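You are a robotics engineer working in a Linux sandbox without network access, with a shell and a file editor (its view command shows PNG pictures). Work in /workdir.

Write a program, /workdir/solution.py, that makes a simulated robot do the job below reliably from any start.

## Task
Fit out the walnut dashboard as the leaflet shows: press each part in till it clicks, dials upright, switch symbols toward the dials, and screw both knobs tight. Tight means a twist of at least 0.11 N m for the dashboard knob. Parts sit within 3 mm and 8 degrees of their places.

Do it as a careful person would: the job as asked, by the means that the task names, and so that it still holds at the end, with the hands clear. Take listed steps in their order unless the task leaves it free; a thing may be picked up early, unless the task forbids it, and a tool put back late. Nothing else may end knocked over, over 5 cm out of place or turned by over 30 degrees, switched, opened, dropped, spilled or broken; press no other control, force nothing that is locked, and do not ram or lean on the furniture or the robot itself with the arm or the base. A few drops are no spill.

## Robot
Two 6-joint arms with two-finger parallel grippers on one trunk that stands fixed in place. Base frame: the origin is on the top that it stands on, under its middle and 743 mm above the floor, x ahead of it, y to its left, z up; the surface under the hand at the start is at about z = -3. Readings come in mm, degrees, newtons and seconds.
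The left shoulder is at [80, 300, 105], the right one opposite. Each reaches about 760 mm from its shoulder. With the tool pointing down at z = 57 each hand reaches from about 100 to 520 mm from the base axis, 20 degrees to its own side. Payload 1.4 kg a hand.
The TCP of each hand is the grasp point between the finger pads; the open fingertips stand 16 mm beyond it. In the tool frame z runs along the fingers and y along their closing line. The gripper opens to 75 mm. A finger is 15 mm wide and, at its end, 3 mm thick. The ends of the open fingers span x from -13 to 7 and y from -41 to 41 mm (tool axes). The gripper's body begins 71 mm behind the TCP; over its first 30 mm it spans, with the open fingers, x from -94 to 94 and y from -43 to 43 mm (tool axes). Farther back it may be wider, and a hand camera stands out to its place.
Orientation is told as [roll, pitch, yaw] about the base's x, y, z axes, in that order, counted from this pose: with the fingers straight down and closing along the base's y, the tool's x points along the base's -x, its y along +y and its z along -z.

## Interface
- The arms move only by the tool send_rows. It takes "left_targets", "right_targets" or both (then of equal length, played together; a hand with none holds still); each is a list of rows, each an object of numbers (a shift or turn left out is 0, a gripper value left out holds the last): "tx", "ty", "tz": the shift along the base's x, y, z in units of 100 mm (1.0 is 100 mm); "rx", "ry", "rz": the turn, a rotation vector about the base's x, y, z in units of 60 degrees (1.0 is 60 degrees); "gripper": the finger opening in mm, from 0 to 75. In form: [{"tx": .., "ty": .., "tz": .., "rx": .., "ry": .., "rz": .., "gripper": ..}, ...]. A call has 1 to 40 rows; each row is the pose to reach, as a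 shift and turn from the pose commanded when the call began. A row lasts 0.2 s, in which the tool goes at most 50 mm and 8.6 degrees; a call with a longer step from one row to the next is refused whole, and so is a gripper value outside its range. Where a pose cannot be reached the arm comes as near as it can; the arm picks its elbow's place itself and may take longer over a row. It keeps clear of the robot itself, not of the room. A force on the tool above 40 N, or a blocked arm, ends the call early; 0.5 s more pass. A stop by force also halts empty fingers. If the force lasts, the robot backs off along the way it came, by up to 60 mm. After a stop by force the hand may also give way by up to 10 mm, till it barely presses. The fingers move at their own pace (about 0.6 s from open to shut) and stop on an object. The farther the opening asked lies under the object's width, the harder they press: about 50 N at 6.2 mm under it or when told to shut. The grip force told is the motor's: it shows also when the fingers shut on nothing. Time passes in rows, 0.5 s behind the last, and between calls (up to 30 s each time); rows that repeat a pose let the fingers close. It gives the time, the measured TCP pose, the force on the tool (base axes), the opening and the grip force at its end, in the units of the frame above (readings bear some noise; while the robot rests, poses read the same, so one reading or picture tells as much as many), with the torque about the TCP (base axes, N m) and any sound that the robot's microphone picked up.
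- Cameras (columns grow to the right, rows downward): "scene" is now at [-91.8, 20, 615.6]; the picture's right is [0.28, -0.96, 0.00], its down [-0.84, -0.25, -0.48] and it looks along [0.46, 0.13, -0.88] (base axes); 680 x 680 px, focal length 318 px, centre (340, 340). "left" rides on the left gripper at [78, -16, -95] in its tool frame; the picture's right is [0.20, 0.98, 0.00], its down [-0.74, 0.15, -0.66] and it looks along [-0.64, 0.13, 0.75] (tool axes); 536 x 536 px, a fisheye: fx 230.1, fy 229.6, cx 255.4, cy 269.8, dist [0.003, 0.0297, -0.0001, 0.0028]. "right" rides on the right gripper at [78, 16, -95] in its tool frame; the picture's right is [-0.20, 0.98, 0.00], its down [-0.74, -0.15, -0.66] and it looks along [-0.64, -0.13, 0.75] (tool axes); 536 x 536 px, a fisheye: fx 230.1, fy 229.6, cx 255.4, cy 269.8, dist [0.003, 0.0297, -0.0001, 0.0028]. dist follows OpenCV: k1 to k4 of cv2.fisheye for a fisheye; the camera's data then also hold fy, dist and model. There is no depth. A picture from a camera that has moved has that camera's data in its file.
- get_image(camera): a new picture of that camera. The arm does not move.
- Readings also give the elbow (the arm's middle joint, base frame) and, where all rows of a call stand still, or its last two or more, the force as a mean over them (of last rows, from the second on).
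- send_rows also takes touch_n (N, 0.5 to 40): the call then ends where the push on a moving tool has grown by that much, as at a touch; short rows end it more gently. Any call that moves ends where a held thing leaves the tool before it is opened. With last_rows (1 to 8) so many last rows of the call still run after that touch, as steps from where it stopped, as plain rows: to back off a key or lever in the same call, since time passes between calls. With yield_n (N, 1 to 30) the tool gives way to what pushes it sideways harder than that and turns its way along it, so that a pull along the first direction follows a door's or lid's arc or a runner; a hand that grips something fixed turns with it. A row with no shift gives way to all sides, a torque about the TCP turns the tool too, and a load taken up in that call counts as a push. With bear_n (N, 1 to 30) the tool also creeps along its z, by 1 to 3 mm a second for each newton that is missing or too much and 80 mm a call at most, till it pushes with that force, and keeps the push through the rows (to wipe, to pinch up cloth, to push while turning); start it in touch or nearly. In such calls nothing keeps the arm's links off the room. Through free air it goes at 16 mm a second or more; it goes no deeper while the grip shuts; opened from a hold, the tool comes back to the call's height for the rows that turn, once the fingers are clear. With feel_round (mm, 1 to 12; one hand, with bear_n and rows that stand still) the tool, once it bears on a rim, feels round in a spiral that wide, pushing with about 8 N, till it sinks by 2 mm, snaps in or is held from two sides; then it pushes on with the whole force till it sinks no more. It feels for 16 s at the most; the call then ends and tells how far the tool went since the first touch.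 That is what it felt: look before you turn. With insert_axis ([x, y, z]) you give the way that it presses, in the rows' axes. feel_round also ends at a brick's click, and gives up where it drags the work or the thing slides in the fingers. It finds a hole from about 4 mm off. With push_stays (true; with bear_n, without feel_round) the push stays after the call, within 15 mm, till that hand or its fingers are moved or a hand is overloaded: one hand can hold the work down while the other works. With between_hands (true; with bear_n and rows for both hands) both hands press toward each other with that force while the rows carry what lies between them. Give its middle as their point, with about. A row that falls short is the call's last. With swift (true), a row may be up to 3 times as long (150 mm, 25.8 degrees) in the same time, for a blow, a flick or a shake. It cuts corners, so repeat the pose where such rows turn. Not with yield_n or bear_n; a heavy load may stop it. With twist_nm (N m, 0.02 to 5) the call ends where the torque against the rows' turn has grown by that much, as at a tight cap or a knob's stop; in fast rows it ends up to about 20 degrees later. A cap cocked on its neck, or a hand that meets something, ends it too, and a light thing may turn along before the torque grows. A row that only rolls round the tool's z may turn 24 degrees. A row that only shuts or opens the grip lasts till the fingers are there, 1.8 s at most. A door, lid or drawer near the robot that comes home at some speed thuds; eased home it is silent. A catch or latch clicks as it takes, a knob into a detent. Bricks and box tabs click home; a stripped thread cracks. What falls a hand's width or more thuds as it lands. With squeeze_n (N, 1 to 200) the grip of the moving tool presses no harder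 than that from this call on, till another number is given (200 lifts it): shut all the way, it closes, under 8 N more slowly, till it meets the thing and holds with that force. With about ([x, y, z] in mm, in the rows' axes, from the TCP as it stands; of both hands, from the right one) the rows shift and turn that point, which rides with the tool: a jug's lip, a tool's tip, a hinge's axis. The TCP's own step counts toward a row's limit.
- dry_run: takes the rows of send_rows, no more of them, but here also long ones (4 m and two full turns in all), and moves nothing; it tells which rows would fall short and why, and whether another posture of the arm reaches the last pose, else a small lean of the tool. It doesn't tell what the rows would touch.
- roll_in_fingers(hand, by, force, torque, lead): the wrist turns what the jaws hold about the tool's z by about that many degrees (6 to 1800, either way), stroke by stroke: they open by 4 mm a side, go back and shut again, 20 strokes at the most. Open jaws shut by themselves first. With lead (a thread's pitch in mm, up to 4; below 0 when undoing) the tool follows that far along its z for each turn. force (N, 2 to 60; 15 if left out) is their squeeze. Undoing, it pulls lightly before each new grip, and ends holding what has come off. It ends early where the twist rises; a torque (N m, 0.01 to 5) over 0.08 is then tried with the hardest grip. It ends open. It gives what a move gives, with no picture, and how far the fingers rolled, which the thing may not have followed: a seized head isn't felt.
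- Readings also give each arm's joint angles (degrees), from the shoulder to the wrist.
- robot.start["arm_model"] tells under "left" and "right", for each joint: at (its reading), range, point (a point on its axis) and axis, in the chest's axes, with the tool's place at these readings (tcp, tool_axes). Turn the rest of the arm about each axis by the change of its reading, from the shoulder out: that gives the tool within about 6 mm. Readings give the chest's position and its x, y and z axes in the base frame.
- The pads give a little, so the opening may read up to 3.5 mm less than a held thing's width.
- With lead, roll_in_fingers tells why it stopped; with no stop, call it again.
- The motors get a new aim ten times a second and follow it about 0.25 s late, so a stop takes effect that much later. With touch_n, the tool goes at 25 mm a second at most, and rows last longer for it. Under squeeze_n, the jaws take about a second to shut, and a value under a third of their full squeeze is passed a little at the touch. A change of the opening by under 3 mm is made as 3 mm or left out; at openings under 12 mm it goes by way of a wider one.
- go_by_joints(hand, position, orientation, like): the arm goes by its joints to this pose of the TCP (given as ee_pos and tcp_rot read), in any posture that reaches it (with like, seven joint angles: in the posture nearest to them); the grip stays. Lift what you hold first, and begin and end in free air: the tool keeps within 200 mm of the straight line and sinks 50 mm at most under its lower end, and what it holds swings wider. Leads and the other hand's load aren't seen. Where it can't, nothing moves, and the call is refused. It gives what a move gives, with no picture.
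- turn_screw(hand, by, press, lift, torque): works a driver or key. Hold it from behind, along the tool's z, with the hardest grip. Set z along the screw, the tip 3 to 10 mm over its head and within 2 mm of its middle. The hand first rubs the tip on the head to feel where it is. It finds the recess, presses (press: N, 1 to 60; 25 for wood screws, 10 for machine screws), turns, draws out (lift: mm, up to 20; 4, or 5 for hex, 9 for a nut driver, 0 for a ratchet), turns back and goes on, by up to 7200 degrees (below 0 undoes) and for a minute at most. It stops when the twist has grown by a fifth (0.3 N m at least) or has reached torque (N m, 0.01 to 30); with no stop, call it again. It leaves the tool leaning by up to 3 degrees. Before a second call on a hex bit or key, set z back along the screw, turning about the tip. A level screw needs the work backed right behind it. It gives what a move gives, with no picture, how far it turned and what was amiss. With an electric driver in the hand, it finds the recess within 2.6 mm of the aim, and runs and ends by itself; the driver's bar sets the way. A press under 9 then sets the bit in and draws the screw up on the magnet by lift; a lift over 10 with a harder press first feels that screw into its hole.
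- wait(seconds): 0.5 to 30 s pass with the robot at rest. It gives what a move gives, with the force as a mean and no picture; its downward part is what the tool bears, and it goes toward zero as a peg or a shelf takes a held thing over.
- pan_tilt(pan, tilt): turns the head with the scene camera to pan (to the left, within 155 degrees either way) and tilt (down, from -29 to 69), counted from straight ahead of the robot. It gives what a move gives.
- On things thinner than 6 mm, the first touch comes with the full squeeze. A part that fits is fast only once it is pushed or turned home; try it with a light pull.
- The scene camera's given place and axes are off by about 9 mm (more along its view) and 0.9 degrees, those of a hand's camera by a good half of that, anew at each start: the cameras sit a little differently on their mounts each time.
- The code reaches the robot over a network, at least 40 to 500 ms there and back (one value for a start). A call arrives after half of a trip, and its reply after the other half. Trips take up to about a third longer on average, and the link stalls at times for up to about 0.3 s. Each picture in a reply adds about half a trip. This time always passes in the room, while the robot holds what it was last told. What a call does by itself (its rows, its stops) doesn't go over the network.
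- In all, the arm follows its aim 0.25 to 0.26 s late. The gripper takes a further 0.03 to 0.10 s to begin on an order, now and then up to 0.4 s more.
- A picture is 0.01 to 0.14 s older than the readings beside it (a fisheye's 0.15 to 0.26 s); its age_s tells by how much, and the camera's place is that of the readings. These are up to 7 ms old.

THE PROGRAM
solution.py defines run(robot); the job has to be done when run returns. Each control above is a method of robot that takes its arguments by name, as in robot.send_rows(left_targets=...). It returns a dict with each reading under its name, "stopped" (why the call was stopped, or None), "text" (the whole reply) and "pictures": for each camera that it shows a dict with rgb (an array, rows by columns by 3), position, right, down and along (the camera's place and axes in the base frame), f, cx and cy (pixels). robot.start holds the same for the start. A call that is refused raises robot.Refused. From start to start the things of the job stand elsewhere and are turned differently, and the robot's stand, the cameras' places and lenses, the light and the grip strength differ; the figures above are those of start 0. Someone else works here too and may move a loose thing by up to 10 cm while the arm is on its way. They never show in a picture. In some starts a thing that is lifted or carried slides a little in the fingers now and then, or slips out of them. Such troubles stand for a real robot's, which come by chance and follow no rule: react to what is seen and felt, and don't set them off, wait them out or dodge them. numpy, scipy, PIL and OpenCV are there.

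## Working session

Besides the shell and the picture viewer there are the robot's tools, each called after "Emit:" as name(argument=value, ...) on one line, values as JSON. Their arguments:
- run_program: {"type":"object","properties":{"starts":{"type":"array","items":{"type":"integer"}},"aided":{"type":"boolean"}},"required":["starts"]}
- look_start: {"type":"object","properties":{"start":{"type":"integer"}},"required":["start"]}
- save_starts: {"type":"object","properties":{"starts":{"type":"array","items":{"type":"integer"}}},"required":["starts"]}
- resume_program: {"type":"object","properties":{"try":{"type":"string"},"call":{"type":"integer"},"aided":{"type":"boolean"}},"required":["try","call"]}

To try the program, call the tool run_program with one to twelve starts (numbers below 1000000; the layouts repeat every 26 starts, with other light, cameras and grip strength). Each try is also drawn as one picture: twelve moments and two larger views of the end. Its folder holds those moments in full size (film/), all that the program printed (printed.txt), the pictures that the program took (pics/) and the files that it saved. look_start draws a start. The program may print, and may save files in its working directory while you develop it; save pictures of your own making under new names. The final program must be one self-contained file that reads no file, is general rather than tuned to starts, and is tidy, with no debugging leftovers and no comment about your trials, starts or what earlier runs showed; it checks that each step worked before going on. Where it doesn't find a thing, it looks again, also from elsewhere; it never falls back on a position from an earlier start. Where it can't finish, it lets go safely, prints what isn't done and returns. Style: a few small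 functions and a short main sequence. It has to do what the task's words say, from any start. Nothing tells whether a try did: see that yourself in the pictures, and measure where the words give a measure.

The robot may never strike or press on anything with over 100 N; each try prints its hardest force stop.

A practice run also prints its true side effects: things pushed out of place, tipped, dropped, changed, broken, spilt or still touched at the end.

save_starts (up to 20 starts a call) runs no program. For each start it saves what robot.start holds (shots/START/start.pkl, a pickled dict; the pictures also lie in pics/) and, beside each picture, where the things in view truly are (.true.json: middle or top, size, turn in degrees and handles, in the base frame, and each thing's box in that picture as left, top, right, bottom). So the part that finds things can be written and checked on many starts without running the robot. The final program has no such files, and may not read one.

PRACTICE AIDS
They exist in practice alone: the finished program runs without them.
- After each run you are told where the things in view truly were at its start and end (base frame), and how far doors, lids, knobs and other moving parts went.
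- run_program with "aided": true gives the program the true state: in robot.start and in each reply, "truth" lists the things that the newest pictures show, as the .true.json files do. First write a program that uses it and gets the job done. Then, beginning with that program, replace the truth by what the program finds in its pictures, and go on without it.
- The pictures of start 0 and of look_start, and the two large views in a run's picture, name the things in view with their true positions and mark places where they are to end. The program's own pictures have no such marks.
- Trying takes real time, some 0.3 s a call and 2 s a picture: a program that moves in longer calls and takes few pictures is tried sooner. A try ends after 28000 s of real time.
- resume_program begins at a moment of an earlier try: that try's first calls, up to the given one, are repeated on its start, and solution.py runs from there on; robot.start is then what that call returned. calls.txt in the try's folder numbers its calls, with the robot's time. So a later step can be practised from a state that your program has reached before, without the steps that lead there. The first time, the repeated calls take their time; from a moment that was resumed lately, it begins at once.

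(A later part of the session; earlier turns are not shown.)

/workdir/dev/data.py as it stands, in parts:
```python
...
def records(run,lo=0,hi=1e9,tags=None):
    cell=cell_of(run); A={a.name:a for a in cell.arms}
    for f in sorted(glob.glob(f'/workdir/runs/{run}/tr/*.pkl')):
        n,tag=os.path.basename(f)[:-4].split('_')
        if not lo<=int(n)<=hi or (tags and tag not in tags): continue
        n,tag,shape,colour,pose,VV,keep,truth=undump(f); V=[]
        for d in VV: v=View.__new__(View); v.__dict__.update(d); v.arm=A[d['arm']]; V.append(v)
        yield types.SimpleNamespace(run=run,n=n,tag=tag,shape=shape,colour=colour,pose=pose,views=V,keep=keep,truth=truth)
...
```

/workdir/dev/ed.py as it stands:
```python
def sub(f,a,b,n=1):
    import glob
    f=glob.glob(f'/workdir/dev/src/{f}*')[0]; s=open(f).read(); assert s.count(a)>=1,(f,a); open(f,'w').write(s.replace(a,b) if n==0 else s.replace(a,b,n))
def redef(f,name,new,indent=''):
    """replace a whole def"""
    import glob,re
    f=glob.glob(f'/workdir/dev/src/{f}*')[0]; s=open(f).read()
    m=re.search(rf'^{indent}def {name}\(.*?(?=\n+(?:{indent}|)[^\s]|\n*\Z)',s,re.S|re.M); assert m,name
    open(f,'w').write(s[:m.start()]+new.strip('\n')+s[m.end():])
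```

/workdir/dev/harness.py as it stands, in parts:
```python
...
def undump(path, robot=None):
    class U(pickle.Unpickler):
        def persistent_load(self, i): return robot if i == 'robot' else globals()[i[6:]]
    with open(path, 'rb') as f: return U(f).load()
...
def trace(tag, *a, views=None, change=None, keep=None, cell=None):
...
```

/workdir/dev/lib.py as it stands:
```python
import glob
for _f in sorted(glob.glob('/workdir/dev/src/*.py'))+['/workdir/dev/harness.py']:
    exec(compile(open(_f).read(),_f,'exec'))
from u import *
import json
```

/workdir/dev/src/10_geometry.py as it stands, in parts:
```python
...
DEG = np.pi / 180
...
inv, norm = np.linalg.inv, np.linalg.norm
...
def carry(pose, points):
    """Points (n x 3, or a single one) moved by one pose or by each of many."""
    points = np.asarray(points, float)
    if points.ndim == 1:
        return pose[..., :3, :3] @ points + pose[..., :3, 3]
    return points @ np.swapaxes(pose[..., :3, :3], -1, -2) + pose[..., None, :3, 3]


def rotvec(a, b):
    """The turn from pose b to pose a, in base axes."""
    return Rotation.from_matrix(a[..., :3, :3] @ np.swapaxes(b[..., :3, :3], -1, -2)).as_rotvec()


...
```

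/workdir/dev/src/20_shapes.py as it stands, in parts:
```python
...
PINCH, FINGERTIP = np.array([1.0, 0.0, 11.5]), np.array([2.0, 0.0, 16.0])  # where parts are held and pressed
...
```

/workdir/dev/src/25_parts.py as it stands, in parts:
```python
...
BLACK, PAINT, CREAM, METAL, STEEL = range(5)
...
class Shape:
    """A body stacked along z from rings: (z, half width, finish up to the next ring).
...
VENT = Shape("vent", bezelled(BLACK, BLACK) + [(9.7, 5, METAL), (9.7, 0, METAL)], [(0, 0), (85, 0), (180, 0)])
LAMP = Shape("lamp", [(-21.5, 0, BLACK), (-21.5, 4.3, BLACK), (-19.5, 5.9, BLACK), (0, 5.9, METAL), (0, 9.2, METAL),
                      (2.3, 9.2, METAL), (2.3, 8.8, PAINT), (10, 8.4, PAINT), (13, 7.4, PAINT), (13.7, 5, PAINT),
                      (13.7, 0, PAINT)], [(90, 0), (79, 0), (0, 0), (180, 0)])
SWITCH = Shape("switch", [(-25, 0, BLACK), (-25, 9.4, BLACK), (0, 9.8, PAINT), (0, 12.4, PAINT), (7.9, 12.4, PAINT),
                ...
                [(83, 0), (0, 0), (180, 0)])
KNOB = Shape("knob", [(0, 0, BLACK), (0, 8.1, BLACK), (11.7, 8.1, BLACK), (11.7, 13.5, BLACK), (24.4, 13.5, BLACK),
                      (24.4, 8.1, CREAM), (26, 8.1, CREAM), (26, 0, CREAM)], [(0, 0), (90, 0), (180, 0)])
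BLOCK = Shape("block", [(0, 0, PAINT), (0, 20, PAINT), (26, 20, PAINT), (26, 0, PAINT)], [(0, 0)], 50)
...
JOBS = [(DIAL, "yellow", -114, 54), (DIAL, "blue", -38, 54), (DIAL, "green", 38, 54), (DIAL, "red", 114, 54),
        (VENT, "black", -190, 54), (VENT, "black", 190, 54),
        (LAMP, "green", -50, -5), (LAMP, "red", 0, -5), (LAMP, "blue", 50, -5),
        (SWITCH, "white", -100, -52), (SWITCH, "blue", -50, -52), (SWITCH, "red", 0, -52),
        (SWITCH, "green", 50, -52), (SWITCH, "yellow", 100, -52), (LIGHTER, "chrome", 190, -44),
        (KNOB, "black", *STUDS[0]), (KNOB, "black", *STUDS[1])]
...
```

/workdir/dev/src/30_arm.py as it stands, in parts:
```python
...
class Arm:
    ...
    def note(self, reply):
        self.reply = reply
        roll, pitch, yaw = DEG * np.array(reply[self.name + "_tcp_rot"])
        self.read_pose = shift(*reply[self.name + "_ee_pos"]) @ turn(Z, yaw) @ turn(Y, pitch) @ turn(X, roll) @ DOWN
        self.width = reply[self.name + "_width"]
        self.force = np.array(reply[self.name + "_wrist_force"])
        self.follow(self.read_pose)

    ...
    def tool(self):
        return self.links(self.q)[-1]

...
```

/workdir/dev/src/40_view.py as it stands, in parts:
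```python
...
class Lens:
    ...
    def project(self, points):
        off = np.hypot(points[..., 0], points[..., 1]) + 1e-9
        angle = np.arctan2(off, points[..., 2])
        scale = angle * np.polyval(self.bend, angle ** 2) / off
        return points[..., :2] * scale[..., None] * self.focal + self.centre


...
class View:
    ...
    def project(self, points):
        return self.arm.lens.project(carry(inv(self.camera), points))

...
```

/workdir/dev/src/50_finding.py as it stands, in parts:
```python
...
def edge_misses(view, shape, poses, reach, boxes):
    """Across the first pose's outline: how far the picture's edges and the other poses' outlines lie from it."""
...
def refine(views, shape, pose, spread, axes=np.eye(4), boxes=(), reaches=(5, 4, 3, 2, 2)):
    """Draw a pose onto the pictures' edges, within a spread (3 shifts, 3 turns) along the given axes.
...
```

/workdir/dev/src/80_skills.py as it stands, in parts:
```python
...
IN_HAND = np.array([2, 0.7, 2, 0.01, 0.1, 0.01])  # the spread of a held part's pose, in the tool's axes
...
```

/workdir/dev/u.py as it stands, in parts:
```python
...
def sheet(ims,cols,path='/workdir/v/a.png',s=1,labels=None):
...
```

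View /workdir/v/a.png

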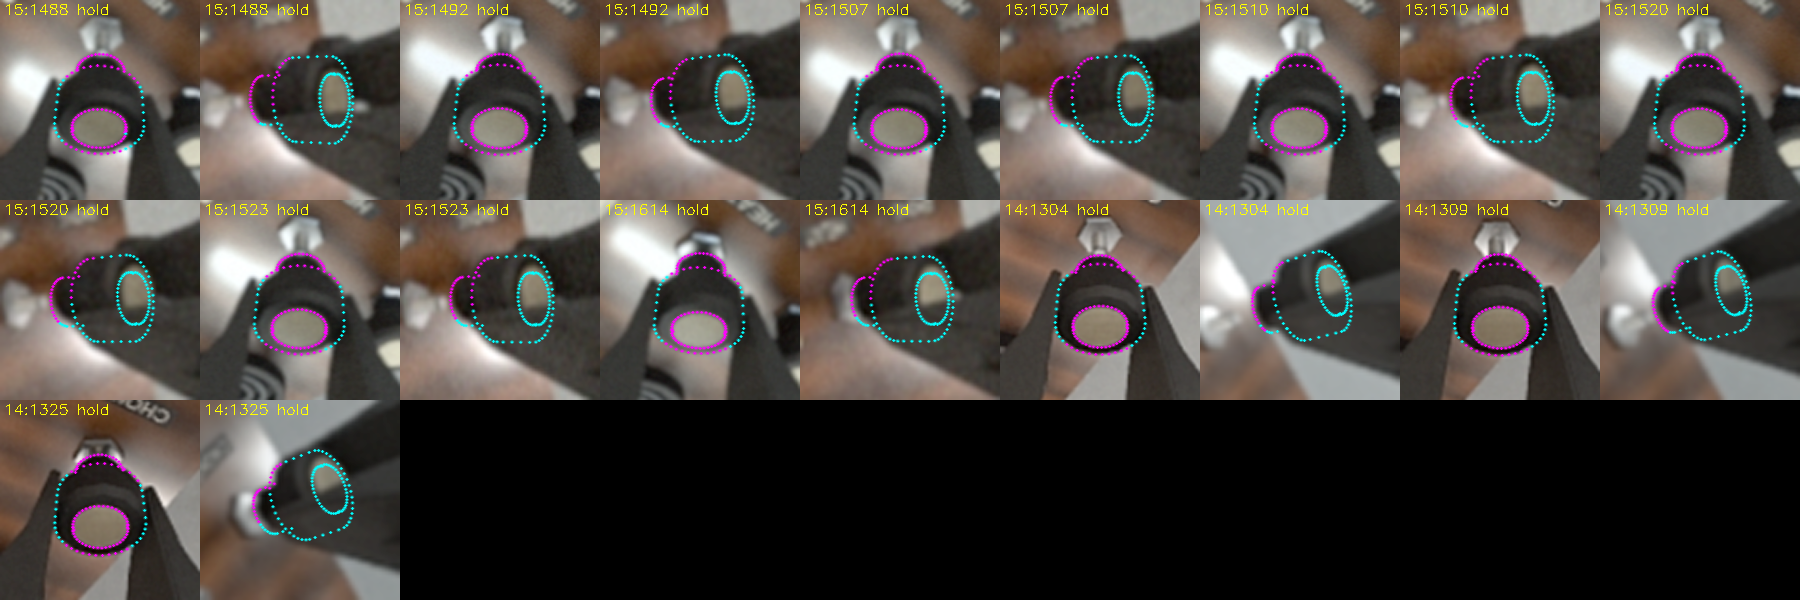

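```bash
cd /workdir/dev; cat t11.py; cat > t20.py <<'E'
from data import *
o=[]
for run in ('013_start1','014_start14','014_start15'):
    if run[:3]=='013': continue
    R=[r for r in records(run,tags=['hold','before']) if r.shape is KNOB]
    for r in [R[1],R[2],R[-4 if run[-1]=='4' else -4],R[-3]]:
        for v in r.views[-(2 if r.tag=='hold' else 1):]:
            P=carry(r.pose,[0,0,8]); c=v.project(P); h=int(30*235/norm(v.camera[:3,3]-P))
            m=cv2.resize(cv2.getRectSubPix(v.rgb,(2*h,2*h),tuple(map(float,c))),(300,300),interpolation=cv2.INTER_CUBIC); o.append(255*(m/200)**.5)
sheet(o,6)
E
python t20.py
```

```text
# fit dimensions from traced views
from data import *
M={'knob':(lambda p:Shape('knob',[(0,0,BLACK),(0,p[0],BLACK),(p[1],p[0],BLACK),(p[1],p[2],BLACK),(p[3],p[2],BLACK),(p[3],p[4],CREAM),(26,p[4],CREAM),(26,0,CREAM)],[(0,0)]),[8,12,13.6,25,8.4]),
'lighter':(lambda p:Shape('lighter',[(-25.7,0,METAL),(-25.7,p[0],METAL),(-24,p[1],METAL),(0,p[1],METAL),(0,p[2],METAL),(3,p[2],METAL),(3,p[3],METAL),(p[4],p[3],METAL),(p[4],p[5],BLACK),(16,p[5],BLACK),(16,0,BLACK)],[(0,0)]),[9.5,10.4,13.3,13,15,8.3]),
'dial':(lambda p:Shape('dial',[(-34,0,PAINT),(-34,p[0],PAINT),(-32,p[1],PAINT),(p[2],p[1],METAL),(p[2],p[3],METAL),(p[4],p[3],METAL),(p[4],p[5],BLACK),(9.5,p[5],BLACK),(9.5,p[6],PAINT),(9.5,p[7],BLACK),(9.5,0,BLACK)],[(0,0)]),[24,25.7,0,29,8.8,24.3,19,14.5]),
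'lamp':(lambda p:Shape('lamp',[(-21.5,0,BLACK),(-21.5,p[0],BLACK),(-19.5,p[1],BLACK),(0,p[1],METAL),(0,p[2],METAL),(p[3],p[2],METAL),(p[3],p[4],PAINT),(10,p[5],PAINT),(13,p[6],PAINT),(p[7],5,PAINT),(p[7],0,PAINT)],[(0,0)]),[4.7,5.9,9.4,2.5,9,8.7,7.5,14.2]),
'switch':(lambda p:Shape('switch',[(-25,0,BLACK),(-25,p[0],BLACK),(0,p[1],PAINT),(0,p[2],PAINT),(p[3],p[2],PAINT),(p[3],p[4],PAINT),(p[5],p[4],PAINT),(p[5],0,PAINT)],[(0,0)],p[6]),[9.6,9.8,12.5,7.5,9,11.6,4.2]),
'vent':(lambda p:Shape('vent',[(-34,0,BLACK),(-34,p[0],BLACK),(-32,p[1],BLACK),(p[2],p[1],BLACK),(p[2],p[3],BLACK),(p[4],p[3],BLACK),(p[4],p[5],METAL),(p[4],0,METAL)],[(0,0)]),[24,25.7,0,29,8.8,5])}
name=sys.argv[1]; make,p=M[name]; p=np.array(p,float)+.013*np.arange(1,len(p)+1); R=[]
for run in sys.argv[2:]:
    for r in records(run,tags=['hold','inspect','before']):
        if r.shape.name==name and r.pose[2,2]>-.5:
            r.views=r.views if r.tag=='hold' else r.views[-1:]
            r.spread=np.array([3,3,3,.03,.03,.02]) if r.tag=='hold' else np.array([3,3,1,0,0,.1]); R.append(r)
for it in range(4):
    S=make(p); H=np.eye(len(p))*.3; g=np.zeros(len(p)); sh=[]
    for r in R:
        r.pose,s=refine(r.views,S,r.pose,r.spread*([1,1,1,1,1,1] if it==0 or r.tag=='hold' else [1,1,0,1,1,1]),reaches=(4,3,2,2) if it==0 else (2,2)); sh.append(s)
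        if s<.5: continue
        fr=shift(*carry(r.pose,S.middle)); poses=np.array([fr@nudge(st*r.spread)@inv(fr)@r.pose for st in np.r_[np.zeros((1,6)),.01*np.eye(6)]])
        A=[];b=[];W=[]
        for v in r.views:
            sl,mi,w=edge_misses(v,S,poses,2,())
            e=S.aspect(carry(inv(r.pose),v.camera[:3,3]))[0]; e=e[v.shows(carry(r.pose,S.edges[e]))]
            px=v.project(carry(r.pose,S.edges[e])); sp=v.project(carry(r.pose,S.edges[e]+S.spans[e]))-px; nn=sp[:,::-1]*[1,-1]/(norm(sp,axis=1)[:,None]+1e-9)
            J=[]
            for k in range(len(p)):
                S2=make(p+1e-5*np.eye(len(p))[k]); J.append(((v.project(carry(r.pose,S2.edges[e]))-px)*nn).sum(1)/1e-5 if S2.edges.shape==S.edges.shape else 0*mi)
            A.append(np.c_[sl/.01,np.array(J).T]); b.append(mi); W.append(w/8/(1+(mi/.8)**2))
        A,b,W=map(np.concatenate,(A,b,W)); N=A.T*W@A; N[:6,:6]+=np.eye(6); y=A.T*W@b; K=N[6:,:6]@inv(N[:6,:6])
        H+=N[6:,6:]-K@N[:6,6:]; g+=y[6:]-K@y[:6]
    p+=1.3*np.linalg.solve(H,g)
print(name,len(R),np.mean(sh).round(2),p,np.sqrt(np.diag(inv(H))))
o=[(v,S,r.pose) for r in R for v in r.views]; o=o[::max(1,len(o)//27)][:27]
sheet([draw(*x,200) for x in o],9,path=f'/workdir/v/{name}.png')
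```

View /workdir/v/a.png

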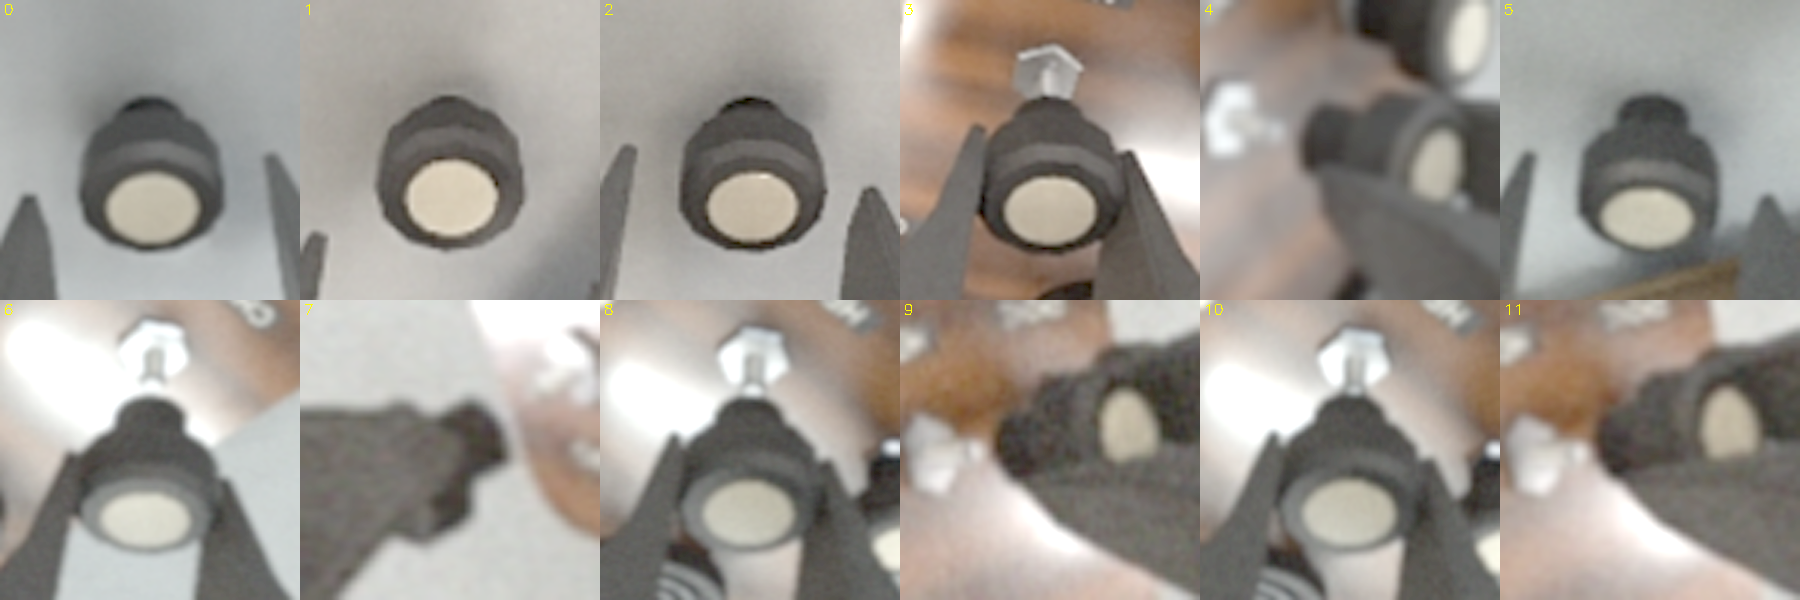

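```bash
cd /workdir/dev; python - <<'E'
s=open('t11.py').read()
a=s.index("M={'knob'"); b=s.index("'lighter':")
s=s[:a]+"M={'knob':(lambda p:Shape('knob',[(0,0,BLACK),(0,p[0],BLACK),(p[1],p[0],BLACK),(p[1]+1.5,p[2],BLACK),(p[3],p[4],BLACK),(p[5],p[6],BLACK),(p[5],p[7],CREAM),(p[8],p[7],CREAM),(p[8],0,CREAM)],[(0,0)]),[8,10.5,13,21,14,25,12,8.2,26.1]),\n"+s[b:]
s=s.replace("sl,mi,w=edge_misses(v,S,poses,2,())","sl,mi,w,w2=edge_misses(v,S,poses,2,()); w=w*w2").replace("if s<.5","if s<.4")
open('t11.py','w').write(s)
E
python t11.py knob 014_start14 014_start15 012_start1 012_start2 012_start6; python t11.py knob 014_start14 014_start15;python t11.py knob 012_start1 012_start2 012_start6; for s in vent dial lamp switch; do python t11.py $s 014_start14 014_start15; done
```

```text
knob 21 0.95 [ 8.17 10.66 13.54 22.84 13.92 25.6  11.51  8.29 25.7 ] [0.25 0.53 0.16 0.46 0.1  0.4  0.17 0.05 0.41]Traceback (most recent call last):
  File "/workdir/dev/t11.py", line 18, in <module>
    r.pose,s=refine(r.views,S,r.pose,r.spread*([1,1,1,1,1,1] if it==0 or r.tag=='hold' else [1,1,0,1,1,1]),reaches=(4,3,2,2) if it==0 else (2,2)); sh.append(s)
             ~~~~~~^^^^^^^^^^^^^^^^^^^^^^^^^^^^^^^^^^^^^^^^^^^^^^^^^^^^^^^^^^^^^^^^^^^^^^^^^^^^^^^^^^^^^^^^^^^^^^^^^^^^^^^^^^^^^^^^^^^^^^^^^^^^^^
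  File "/workdir/dev/src/50_finding.py", line 93, in refine
    found = [edge_misses(view, shape, poses, reach, boxes) for view in views]
             ~~~~~~~~~~~^^^^^^^^^^^^^^^^^^^^^^^^^^^^^^^^^^
  File "/workdir/dev/src/50_finding.py", line 72, in edge_misses
    lines = np.mean([view.colours(places + spans[:, None] * side) for side in (-0.33, 0, 0.33)], 0)
                     ~~~~~~~~~~~~^^^^^^^^^^^^^^^^^^^^^^^^^^^^^^^^
  File "/workdir/dev/src/40_view.py", line 66, in colours
    return sample(self.rgb, pixels) / self.arm.grey
                                      ^^^^^^^^^^^^^
AttributeError: 'Arm' object has no attribute 'grey'
Traceback (most recent call last):
  File "/workdir/dev/t11.py", line 18, in <module>
    r.pose,s=refine(r.views,S,r.pose,r.spread*([1,1,1,1,1,1] if it==0 or r.tag=='hold' else [1,1,0,1,1,1]),reaches=(4,3,2,2) if it==0 else (2,2)); sh.append(s)
             ~~~~~~^^^^^^^^^^^^^^^^^^^^^^^^^^^^^^^^^^^^^^^^^^^^^^^^^^^^^^^^^^^^^^^^^^^^^^^^^^^^^^^^^^^^^^^^^^^^^^^^^^^^^^^^^^^^^^^^^^^^^^^^^^^^^^
  File "/workdir/dev/src/50_finding.py", line 93, in refine
    found = [edge_misses(view, shape, poses, reach, boxes) for view in views]
             ~~~~~~~~~~~^^^^^^^^^^^^^^^^^^^^^^^^^^^^^^^^^^
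  File "/workdir/dev/src/50_finding.py", line 72, in edge_misses
    lines = np.mean([view.colours(places + spans[:, None] * side) for side in (-0.33, 0, 0.33)], 0)
                     ~~~~~~~~~~~~^^^^^^^^^^^^^^^^^^^^^^^^^^^^^^^^
  File "/workdir/dev/src/40_view.py", line 66, in colours
    return sample(self.rgb, pixels) / self.arm.grey
                                      ^^^^^^^^^^^^^
AttributeError: 'Arm' object has no attribute 'grey'
Traceback (most recent call last):
  File "/workdir/dev/t11.py", line 18, in <module>
    r.pose,s=refine(r.views,S,r.pose,r.spread*([1,1,1,1,1,1] if it==0 or r.tag=='hold' else [1,1,0,1,1,1]),reaches=(4,3,2,2) if it==0 else (2,2)); sh.append(s)
             ~~~~~~^^^^^^^^^^^^^^^^^^^^^^^^^^^^^^^^^^^^^^^^^^^^^^^^^^^^^^^^^^^^^^^^^^^^^^^^^^^^^^^^^^^^^^^^^^^^^^^^^^^^^^^^^^^^^^^^^^^^^^^^^^^^^^
  File "/workdir/dev/src/50_finding.py", line 93, in refine
    found = [edge_misses(view, shape, poses, reach, boxes) for view in views]
             ~~~~~~~~~~~^^^^^^^^^^^^^^^^^^^^^^^^^^^^^^^^^^
  File "/workdir/dev/src/50_finding.py", line 72, in edge_misses
    lines = np.mean([view.colours(places + spans[:, None] * side) for side in (-0.33, 0, 0.33)], 0)
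                     ~~~~~~~~~~~~^^^^^^^^^^^^^^^^^^^^^^^^^^^^^^^^
  File "/workdir/dev/src/40_view.py", line 66, in colours
    return sample(self.rgb, pixels) / self.arm.grey
                                      ^^^^^^^^^^^^^
AttributeError: 'Arm' object has no attribute 'grey'
Traceback (most recent call last):
  File "/workdir/dev/t11.py", line 18, in <module>
    r.pose,s=refine(r.views,S,r.pose,r.spread*([1,1,1,1,1,1] if it==0 or r.tag=='hold' else [1,1,0,1,1,1]),reaches=(4,3,2,2) if it==0 else (2,2)); sh.append(s)
             ~~~~~~^^^^^^^^^^^^^^^^^^^^^^^^^^^^^^^^^^^^^^^^^^^^^^^^^^^^^^^^^^^^^^^^^^^^^^^^^^^^^^^^^^^^^^^^^^^^^^^^^^^^^^^^^^^^^^^^^^^^^^^^^^^^^^
  File "/workdir/dev/src/50_finding.py", line 93, in refine
    found = [edge_misses(view, shape, poses, reach, boxes) for view in views]
             ~~~~~~~~~~~^^^^^^^^^^^^^^^^^^^^^^^^^^^^^^^^^^
  File "/workdir/dev/src/50_finding.py", line 72, in edge_misses
    lines = np.mean([view.colours(places + spans[:, None] * side) for side in (-0.33, 0, 0.33)], 0)
                     ~~~~~~~~~~~~^^^^^^^^^^^^^^^^^^^^^^^^^^^^^^^^
  File "/workdir/dev/src/40_view.py", line 66, in colours
    return sample(self.rgb, pixels) / self.arm.grey
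                                      ^^^^^^^^^^^^^
AttributeError: 'Arm' object has no attribute 'grey'
Traceback (most recent call last):
  File "/workdir/dev/t11.py", line 18, in <module>
    r.pose,s=refine(r.views,S,r.pose,r.spread*([1,1,1,1,1,1] if it==0 or r.tag=='hold' else [1,1,0,1,1,1]),reaches=(4,3,2,2) if it==0 else (2,2)); sh.append(s)
             ~~~~~~^^^^^^^^^^^^^^^^^^^^^^^^^^^^^^^^^^^^^^^^^^^^^^^^^^^^^^^^^^^^^^^^^^^^^^^^^^^^^^^^^^^^^^^^^^^^^^^^^^^^^^^^^^^^^^^^^^^^^^^^^^^^^^
  File "/workdir/dev/src/50_finding.py", line 93, in refine
    found = [edge_misses(view, shape, poses, reach, boxes) for view in views]
             ~~~~~~~~~~~^^^^^^^^^^^^^^^^^^^^^^^^^^^^^^^^^^
  File "/workdir/dev/src/50_finding.py", line 72, in edge_misses
    lines = np.mean([view.colours(places + spans[:, None] * side) for side in (-0.33, 0, 0.33)], 0)
                     ~~~~~~~~~~~~^^^^^^^^^^^^^^^^^^^^^^^^^^^^^^^^
  File "/workdir/dev/src/40_view.py", line 66, in colours
    return sample(self.rgb, pixels) / self.arm.grey
                                      ^^^^^^^^^^^^^
AttributeError: 'Arm' object has no attribute 'grey'
Traceback (most recent call last):
  File "/workdir/dev/t11.py", line 18, in <module>
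    r.pose,s=refine(r.views,S,r.pose,r.spread*([1,1,1,1,1,1] if it==0 or r.tag=='hold' else [1,1,0,1,1,1]),reaches=(4,3,2,2) if it==0 else (2,2)); sh.append(s)
             ~~~~~~^^^^^^^^^^^^^^^^^^^^^^^^^^^^^^^^^^^^^^^^^^^^^^^^^^^^^^^^^^^^^^^^^^^^^^^^^^^^^^^^^^^^^^^^^^^^^^^^^^^^^^^^^^^^^^^^^^^^^^^^^^^^^^
  File "/workdir/dev/src/50_finding.py", line 93, in refine
    found = [edge_misses(view, shape, poses, reach, boxes) for view in views]
             ~~~~~~~~~~~^^^^^^^^^^^^^^^^^^^^^^^^^^^^^^^^^^
  File "/workdir/dev/src/50_finding.py", line 72, in edge_misses
    lines = np.mean([view.colours(places + spans[:, None] * side) for side in (-0.33, 0, 0.33)], 0)
                     ~~~~~~~~~~~~^^^^^^^^^^^^^^^^^^^^^^^^^^^^^^^^
  File "/workdir/dev/src/40_view.py", line 66, in colours
    return sample(self.rgb, pixels) / self.arm.grey
                                      ^^^^^^^^^^^^^
AttributeError: 'Arm' object has no attribute 'grey'
```

View /workdir/v/knob.png

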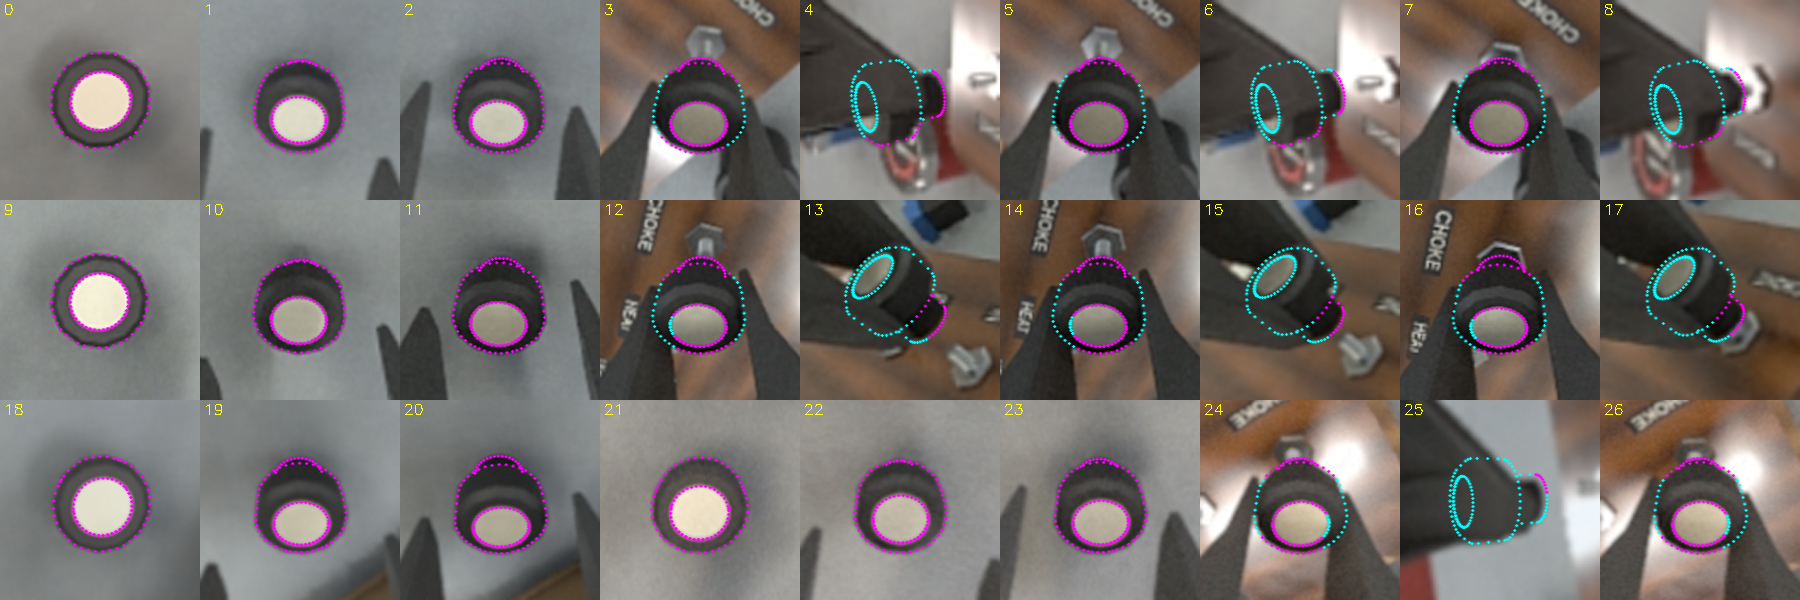

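```bash
cd /workdir/dev; sed -i 's/cell=cell_of(run); A=/cell=cell_of(run,9999); A=/' data.py; (python t11.py knob 014_start14 014_start15 012_start1 012_start2 012_start6; python t11.py knob 014_start14 014_start15; for s in vent dial lamp switch; do python t11.py $s 014_start14 014_start15; done) 2>&1 | tail -8
```

```text
knob 65 0.92 [ 7.85 11.24 13.53 23.17 13.8  25.73 11.44  8.26 25.81] [0.11 0.25 0.09 0.24 0.07 0.18 0.1  0.03 0.19]
knob 44 0.9 [ 7.76 11.3  13.48 23.29 13.72 25.71 11.41  8.24 25.79] [0.12 0.28 0.12 0.29 0.09 0.19 0.13 0.04 0.2 ]
vent 36 0.91 [22.96 25.74  0.39 28.87  9.4   4.86] [0.67 0.07 0.24 0.05 0.18 0.05]
dial 52 0.78 [24.03 25.84 -0.03 28.6  10.22 24.29 18.22 13.96] [0.22 0.04 0.08 0.04 0.04 0.03 0.03 0.03]
lamp 56 0.89 [ 3.49  5.86  8.54  2.23  8.44  8.3   7.23 13.41] [0.26 0.04 0.14 0.07 0.13 0.14 0.2  0.11]
switch 132 0.84 [ 9.28  9.7  12.33  7.91  8.8  12.04  4.45] [0.04 0.06 0.03 0.07 0.04 0.06 0.03]
```

```bash
cd /workdir/dev; cat > t21.py <<'E'
# foot offset when dipped: panel axes, tool axes
from data import *
import re,collections
A=collections.defaultdict(list)
for run in [os.path.basename(d) for a in sys.argv[1:] for d in sorted(glob.glob(f'/workdir/runs/{a}*'))]:
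    N=[int(l.split()[0]) for l in open(f'/workdir/runs/{run}/trace.txt') if ' dipped ' in l]
    for n in N:
        for r in records(run,n,n,['hold']):
            F=sorted(glob.glob(f'/workdir/runs/{run}/c[0-9]*.pkl')); cell=undump(([f for f in F if int(f[-8:-4])>n]+F[-1:])[0]); T=r.views[0].tool
            P,s=refine(r.views,r.shape,r.pose,IN_HAND,T); P,s=refine(r.views,r.shape,P,IN_HAND,T); o=[]
            for pose in (r.pose,P):
                p=carry(inv(cell.panel)@pose,[0,0,r.shape.bottom+(0 if r.shape is KNOB else 8)]); j=min(JOBS,key=lambda j:norm(p[:2]-j[2:])); e=np.r_[p[:2]-j[2:],0]; b=cell.panel[:3,:3]@e; y=T[:3,1]; o.append([*e[:2],b@np.cross(y,[0,0,-1]),b@y])
            A[r.shape.name].append(o[1])
            if r.shape is KNOB and len(A['knob'])<12: print(run,n,j[2],np.array(o).ravel(),p[2].round(1),s.round(2))
for k,v in A.items(): print(k,len(v),np.mean(v,0),np.std(v,0))
E
python - <<'E'
from ed import *
sub('25','''[(0, 0, BLACK), (0, 8.1, BLACK), (11.7, 8.1, BLACK), (11.7, 13.5, BLACK), (24.4, 13.5, BLACK),
                      (24.4, 8.1, CREAM), (26, 8.1, CREAM), (26, 0, CREAM)]''','''[(0, 0, BLACK), (0, 7.85, BLACK), (11.2, 7.85, BLACK), (12.7, 13.5, BLACK), (23.2, 13.8, BLACK),
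                      (25.7, 11.4, BLACK), (25.8, 8.25, CREAM), (25.8, 0, CREAM)]''')
sub('25','(-21.5, 4.3, BLACK)','(-21.5, 3.9, BLACK)'); sub('25','(0, 9.2, METAL),\n                      (2.3, 9.2, METAL), (2.3, 8.8, PAINT), (10, 8.4, PAINT), (13, 7.4, PAINT), (13.7, 5, PAINT),\n                      (13.7, 0, PAINT)','(0, 9, METAL),\n                      (2.3, 9, METAL), (2.3, 8.6, PAINT), (10, 8.3, PAINT), (13, 7.3, PAINT), (13.5, 5, PAINT),\n                      (13.5, 0, PAINT)')
E
python t21.py 012 014 2>&1 | tail -20
```

```text
012_start1 499 -200 [-0.13  0.22 -0.26 -0.   -0.26  0.74 -0.77 -0.14] 10.9 0.93
012_start2 500 -200 [-0.1  -0.42  0.29 -0.32  0.08  0.03 -0.08 -0.01] 10.2 0.79
012_start6 486 -200 [-2.75 -2.99  4.06 -0.16 -3.11 -3.93  4.98 -0.58] 15.3 0.85
014_start14 1325 -200 [-0.81  1.01 -1.18  0.52 -0.28  0.7  -0.75  0.09] 11.1 0.93
014_start14 1548 -148 [-0.5   1.35 -1.34  0.5  -0.12  0.8  -0.8   0.12] 10.7 0.93
014_start15 1331 -200 [-0.08 -0.2   0.13  0.17 -0.1   0.28 -0.29 -0.05] 10.2 0.96
014_start15 1614 -148 [-1.89  1.8  -2.51  0.74 -1.26  1.33 -1.79  0.42] 9.1 0.89
dial 11 [ 0.09 -0.57  0.11 -0.09] [0.61 0.41 0.89 0.25]
lamp 8 [-0.65 -0.11  0.02 -0.04] [1.25 1.27 1.88 0.26]
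switch 13 [-0.05 -0.13  0.03 -0.03] [0.38 0.6  0.69 0.2 ]
lighter 4 [-0.61 -0.64  0.88 -0.08] [0.7  1.12 1.29 0.26]
knob 7 [-0.72 -0.01  0.07 -0.02] [1.05 1.65 2.06 0.28]
vent 3 [ 0.16 -0.22  0.13 -0.19] [0.34 0.33 0.31 0.38]
```

```bash
cd /workdir/dev; cat > path.py <<'E'
# path.py run arm lo hi : true pinch path
from data import *
cell,log=undump(f'/workdir/runs/{sys.argv[1]}/state.pkl'); a=[x for x in cell.arms if x.name==sys.argv[2]][0]; lo,hi=map(int,sys.argv[3:5]); P0=None; off=np.array([0,0,float(sys.argv[5]) if len(sys.argv)>5 else 0])
for n,name,k,r in log[lo-8:hi]:
    if name!='get_image': a.note(r)
    if n<lo: continue
    if name!='send_rows' or a.name+'_targets' not in k: print(n,name); continue
    T=a.tool(); P0=T if P0 is None else P0; row=k[a.name+'_targets'][-1]
    print(n,len(k[a.name+'_targets']),'cmd',(100*np.array([row[x] for x in('tx','ty','tz')])).round(1),(60*np.array([row[x] for x in('rx','ry','rz')])).round(1),'at',(carry(T,PINCH+off)-carry(P0,PINCH+off)).round(1),(rotvec(T,P0)/DEG).round(1),'F',a.force,r[a.name+'_wrist_torque'][2],a.width)
print(P0[:3].round(2).tolist())
E
python path.py 014_start15 left 1508 1535 17
```

```text
1508 3 cmd [ 0.1 -0.8 -1.2] [ 1.  -1.  -0.3] at [0. 0. 0.] [0. 0. 0.] F [ 0.7  0.2 -0.2] 0.01 27.0
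1509 get_image
1510 get_image
1511 3 cmd [-0.5  0.  -3.5] [-0.2  0.4  0.1] at [-0.4 -0.2 -3.6] [-0.   0.1 -0. ] F [1.3 0.  0.5] -0.01 27.0
1512 3 cmd [-0. -0. -3.] [-0.  0. -0.] at [ 0.4 -0.2 -6.2] [-0.  -0.1 -0.1] F [0.4 1.4 0.8] 0.0 27.0
1513 3 cmd [-0.4 -0.1 -3. ] [-0.  0. -0.] at [-0.5 -0.2 -9. ] [ 0. -0. -0.] F [0.3 1.  0.1] 0.01 27.0
1514 3 cmd [ 0. -0. -3.] [-0.  0. -0.] at [ -0.6  -0.3 -10.5] [-0. -0.  0.] F [1.5 0.1 3.1] -0.01 27.0
1515 3 cmd [ 0.1  0.  -3. ] [-0.  0. -0.] at [ -0.5  -0.5 -10.6] [-0.1 -0.  -0.1] F [0.3 0.  5.7] 0.0 27.0
1516 3 cmd [-0.   0.1 -3. ] [-0.  0. -0.] at [ -0.4  -0.6 -10.6] [ 0.1 -0.5 -0. ] F [0.7 0.7 7.4] -0.02 27.0
1517 3 cmd [ 0.1 -0.   8. ] [-0.  0. -0.] at [ -2.   -1.  -10.1] [ 0.  -0.2  0. ] F [-0.8 -0.6 -1.3] 0.02 27.0
1518 3 cmd [ 0.4 -0.  12. ] [-0.4  0.1  0.2] at [-0.1 -0.5  0.1] [-0.2  0.2 -0.1] F [-0.1 -0.3 -0.2] 0.0 27.0
1519 get_image
1520 get_image
1521 3 cmd [-0.3 -0.4 -0.4] [-0.   0.2  0.1] at [-0.2 -0.6  0.1] [-0.2  0.2 -0. ] F [-0.8 -0.1 -1. ] -0.02 27.0
1522 get_image
1523 get_image
1524 3 cmd [-0.4 -0.4 -3.8] [ 0.6 -0.8  0.1] at [-0.8 -0.7 -3. ] [-0.  -0.2  0.4] F [ 1.1  0.2 -0.2] 0.01 27.0
1525 3 cmd [ 0.5 -0.1 -0.3] [ 0.3 -0.3 -0.2] at [-0.3 -0.1 -3.3] [ 0.4 -0.5  0.4] F [-0.1 -0.3 -0.9] -0.07 27.0
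1526 3 cmd [ 0.2 -0.4 -0.1] [-0.1 -0.1 -0.3] at [-0.2 -0.3 -3. ] [ 0.4 -0.6  0.1] F [ 1.1 -0.6 -0.9] 0.01 27.0
1527 3 cmd [ 0.1 -0.3 -0.3] [-0. -0. -0.] at [-0.2 -0.2 -3.4] [ 0.4 -0.6  0.1] F [0.8 0.3 0.7] 0.01 27.0
1528 3 cmd [ 0.1 -0.4 -0. ] [-0. -0.  0.] at [-0.2 -0.2 -3.4] [ 0.4 -0.6  0.1] F [0.6 0.4 0.8] -0.03 27.0
1529 3 cmd [ 0.1 -0.4 -0. ] [-0. -0.  0.] at [-0.2 -0.8 -3.6] [ 0.4 -0.6  0. ] F [0.1 0.1 0.2] 0.01 27.0
1530 3 cmd [ 0.  0. -3.] [-0.  0. -0.] at [ 0.5 -1.8 -5.9] [ 0.4 -0.6 -0.1] F [0.  0.5 0.1] 0.01 27.0
1531 3 cmd [-0.3  0.5 -3. ] [-0.  0. -0.] at [-1.1 -2.4 -8.8] [ 0.4 -0.6 -0.1] F [0.3 1.1 0.6] 0.0 27.0
1532 3 cmd [ 0.5  0.8 -3. ] [-0.  0. -0.] at [  0.1  -1.9 -10.3] [ 0.4 -0.7 -0.2] F [0.6 1.3 3.2] -0.03 27.0
1533 3 cmd [-0.1  0.6 -3. ] [-0.  0. -0.] at [  0.   -1.8 -10.3] [ 0.4 -0.7 -0.1] F [0.7 0.5 4.2] -0.01 27.0
1534 3 cmd [-0.1  0.5 -3. ] [-0.  0. -0.] at [  0.1  -1.6 -10.3] [ 0.5 -0.9 -0.1] F [1.  0.4 7. ] 0.04 27.0
1535 3 cmd [ 0.1 -0.   8.3] [-0.  0. -0.] at [  0.1  -1.6 -10.1] [ 0.5 -0.9 -0.1] F [ 0.4 -1.   0.9] 0.04 27.0
[[-0.86, -0.49, 0.16, 291.69], [-0.48, 0.87, 0.09, 381.22], [-0.18, 0.0, -0.98, 125.18]]
```

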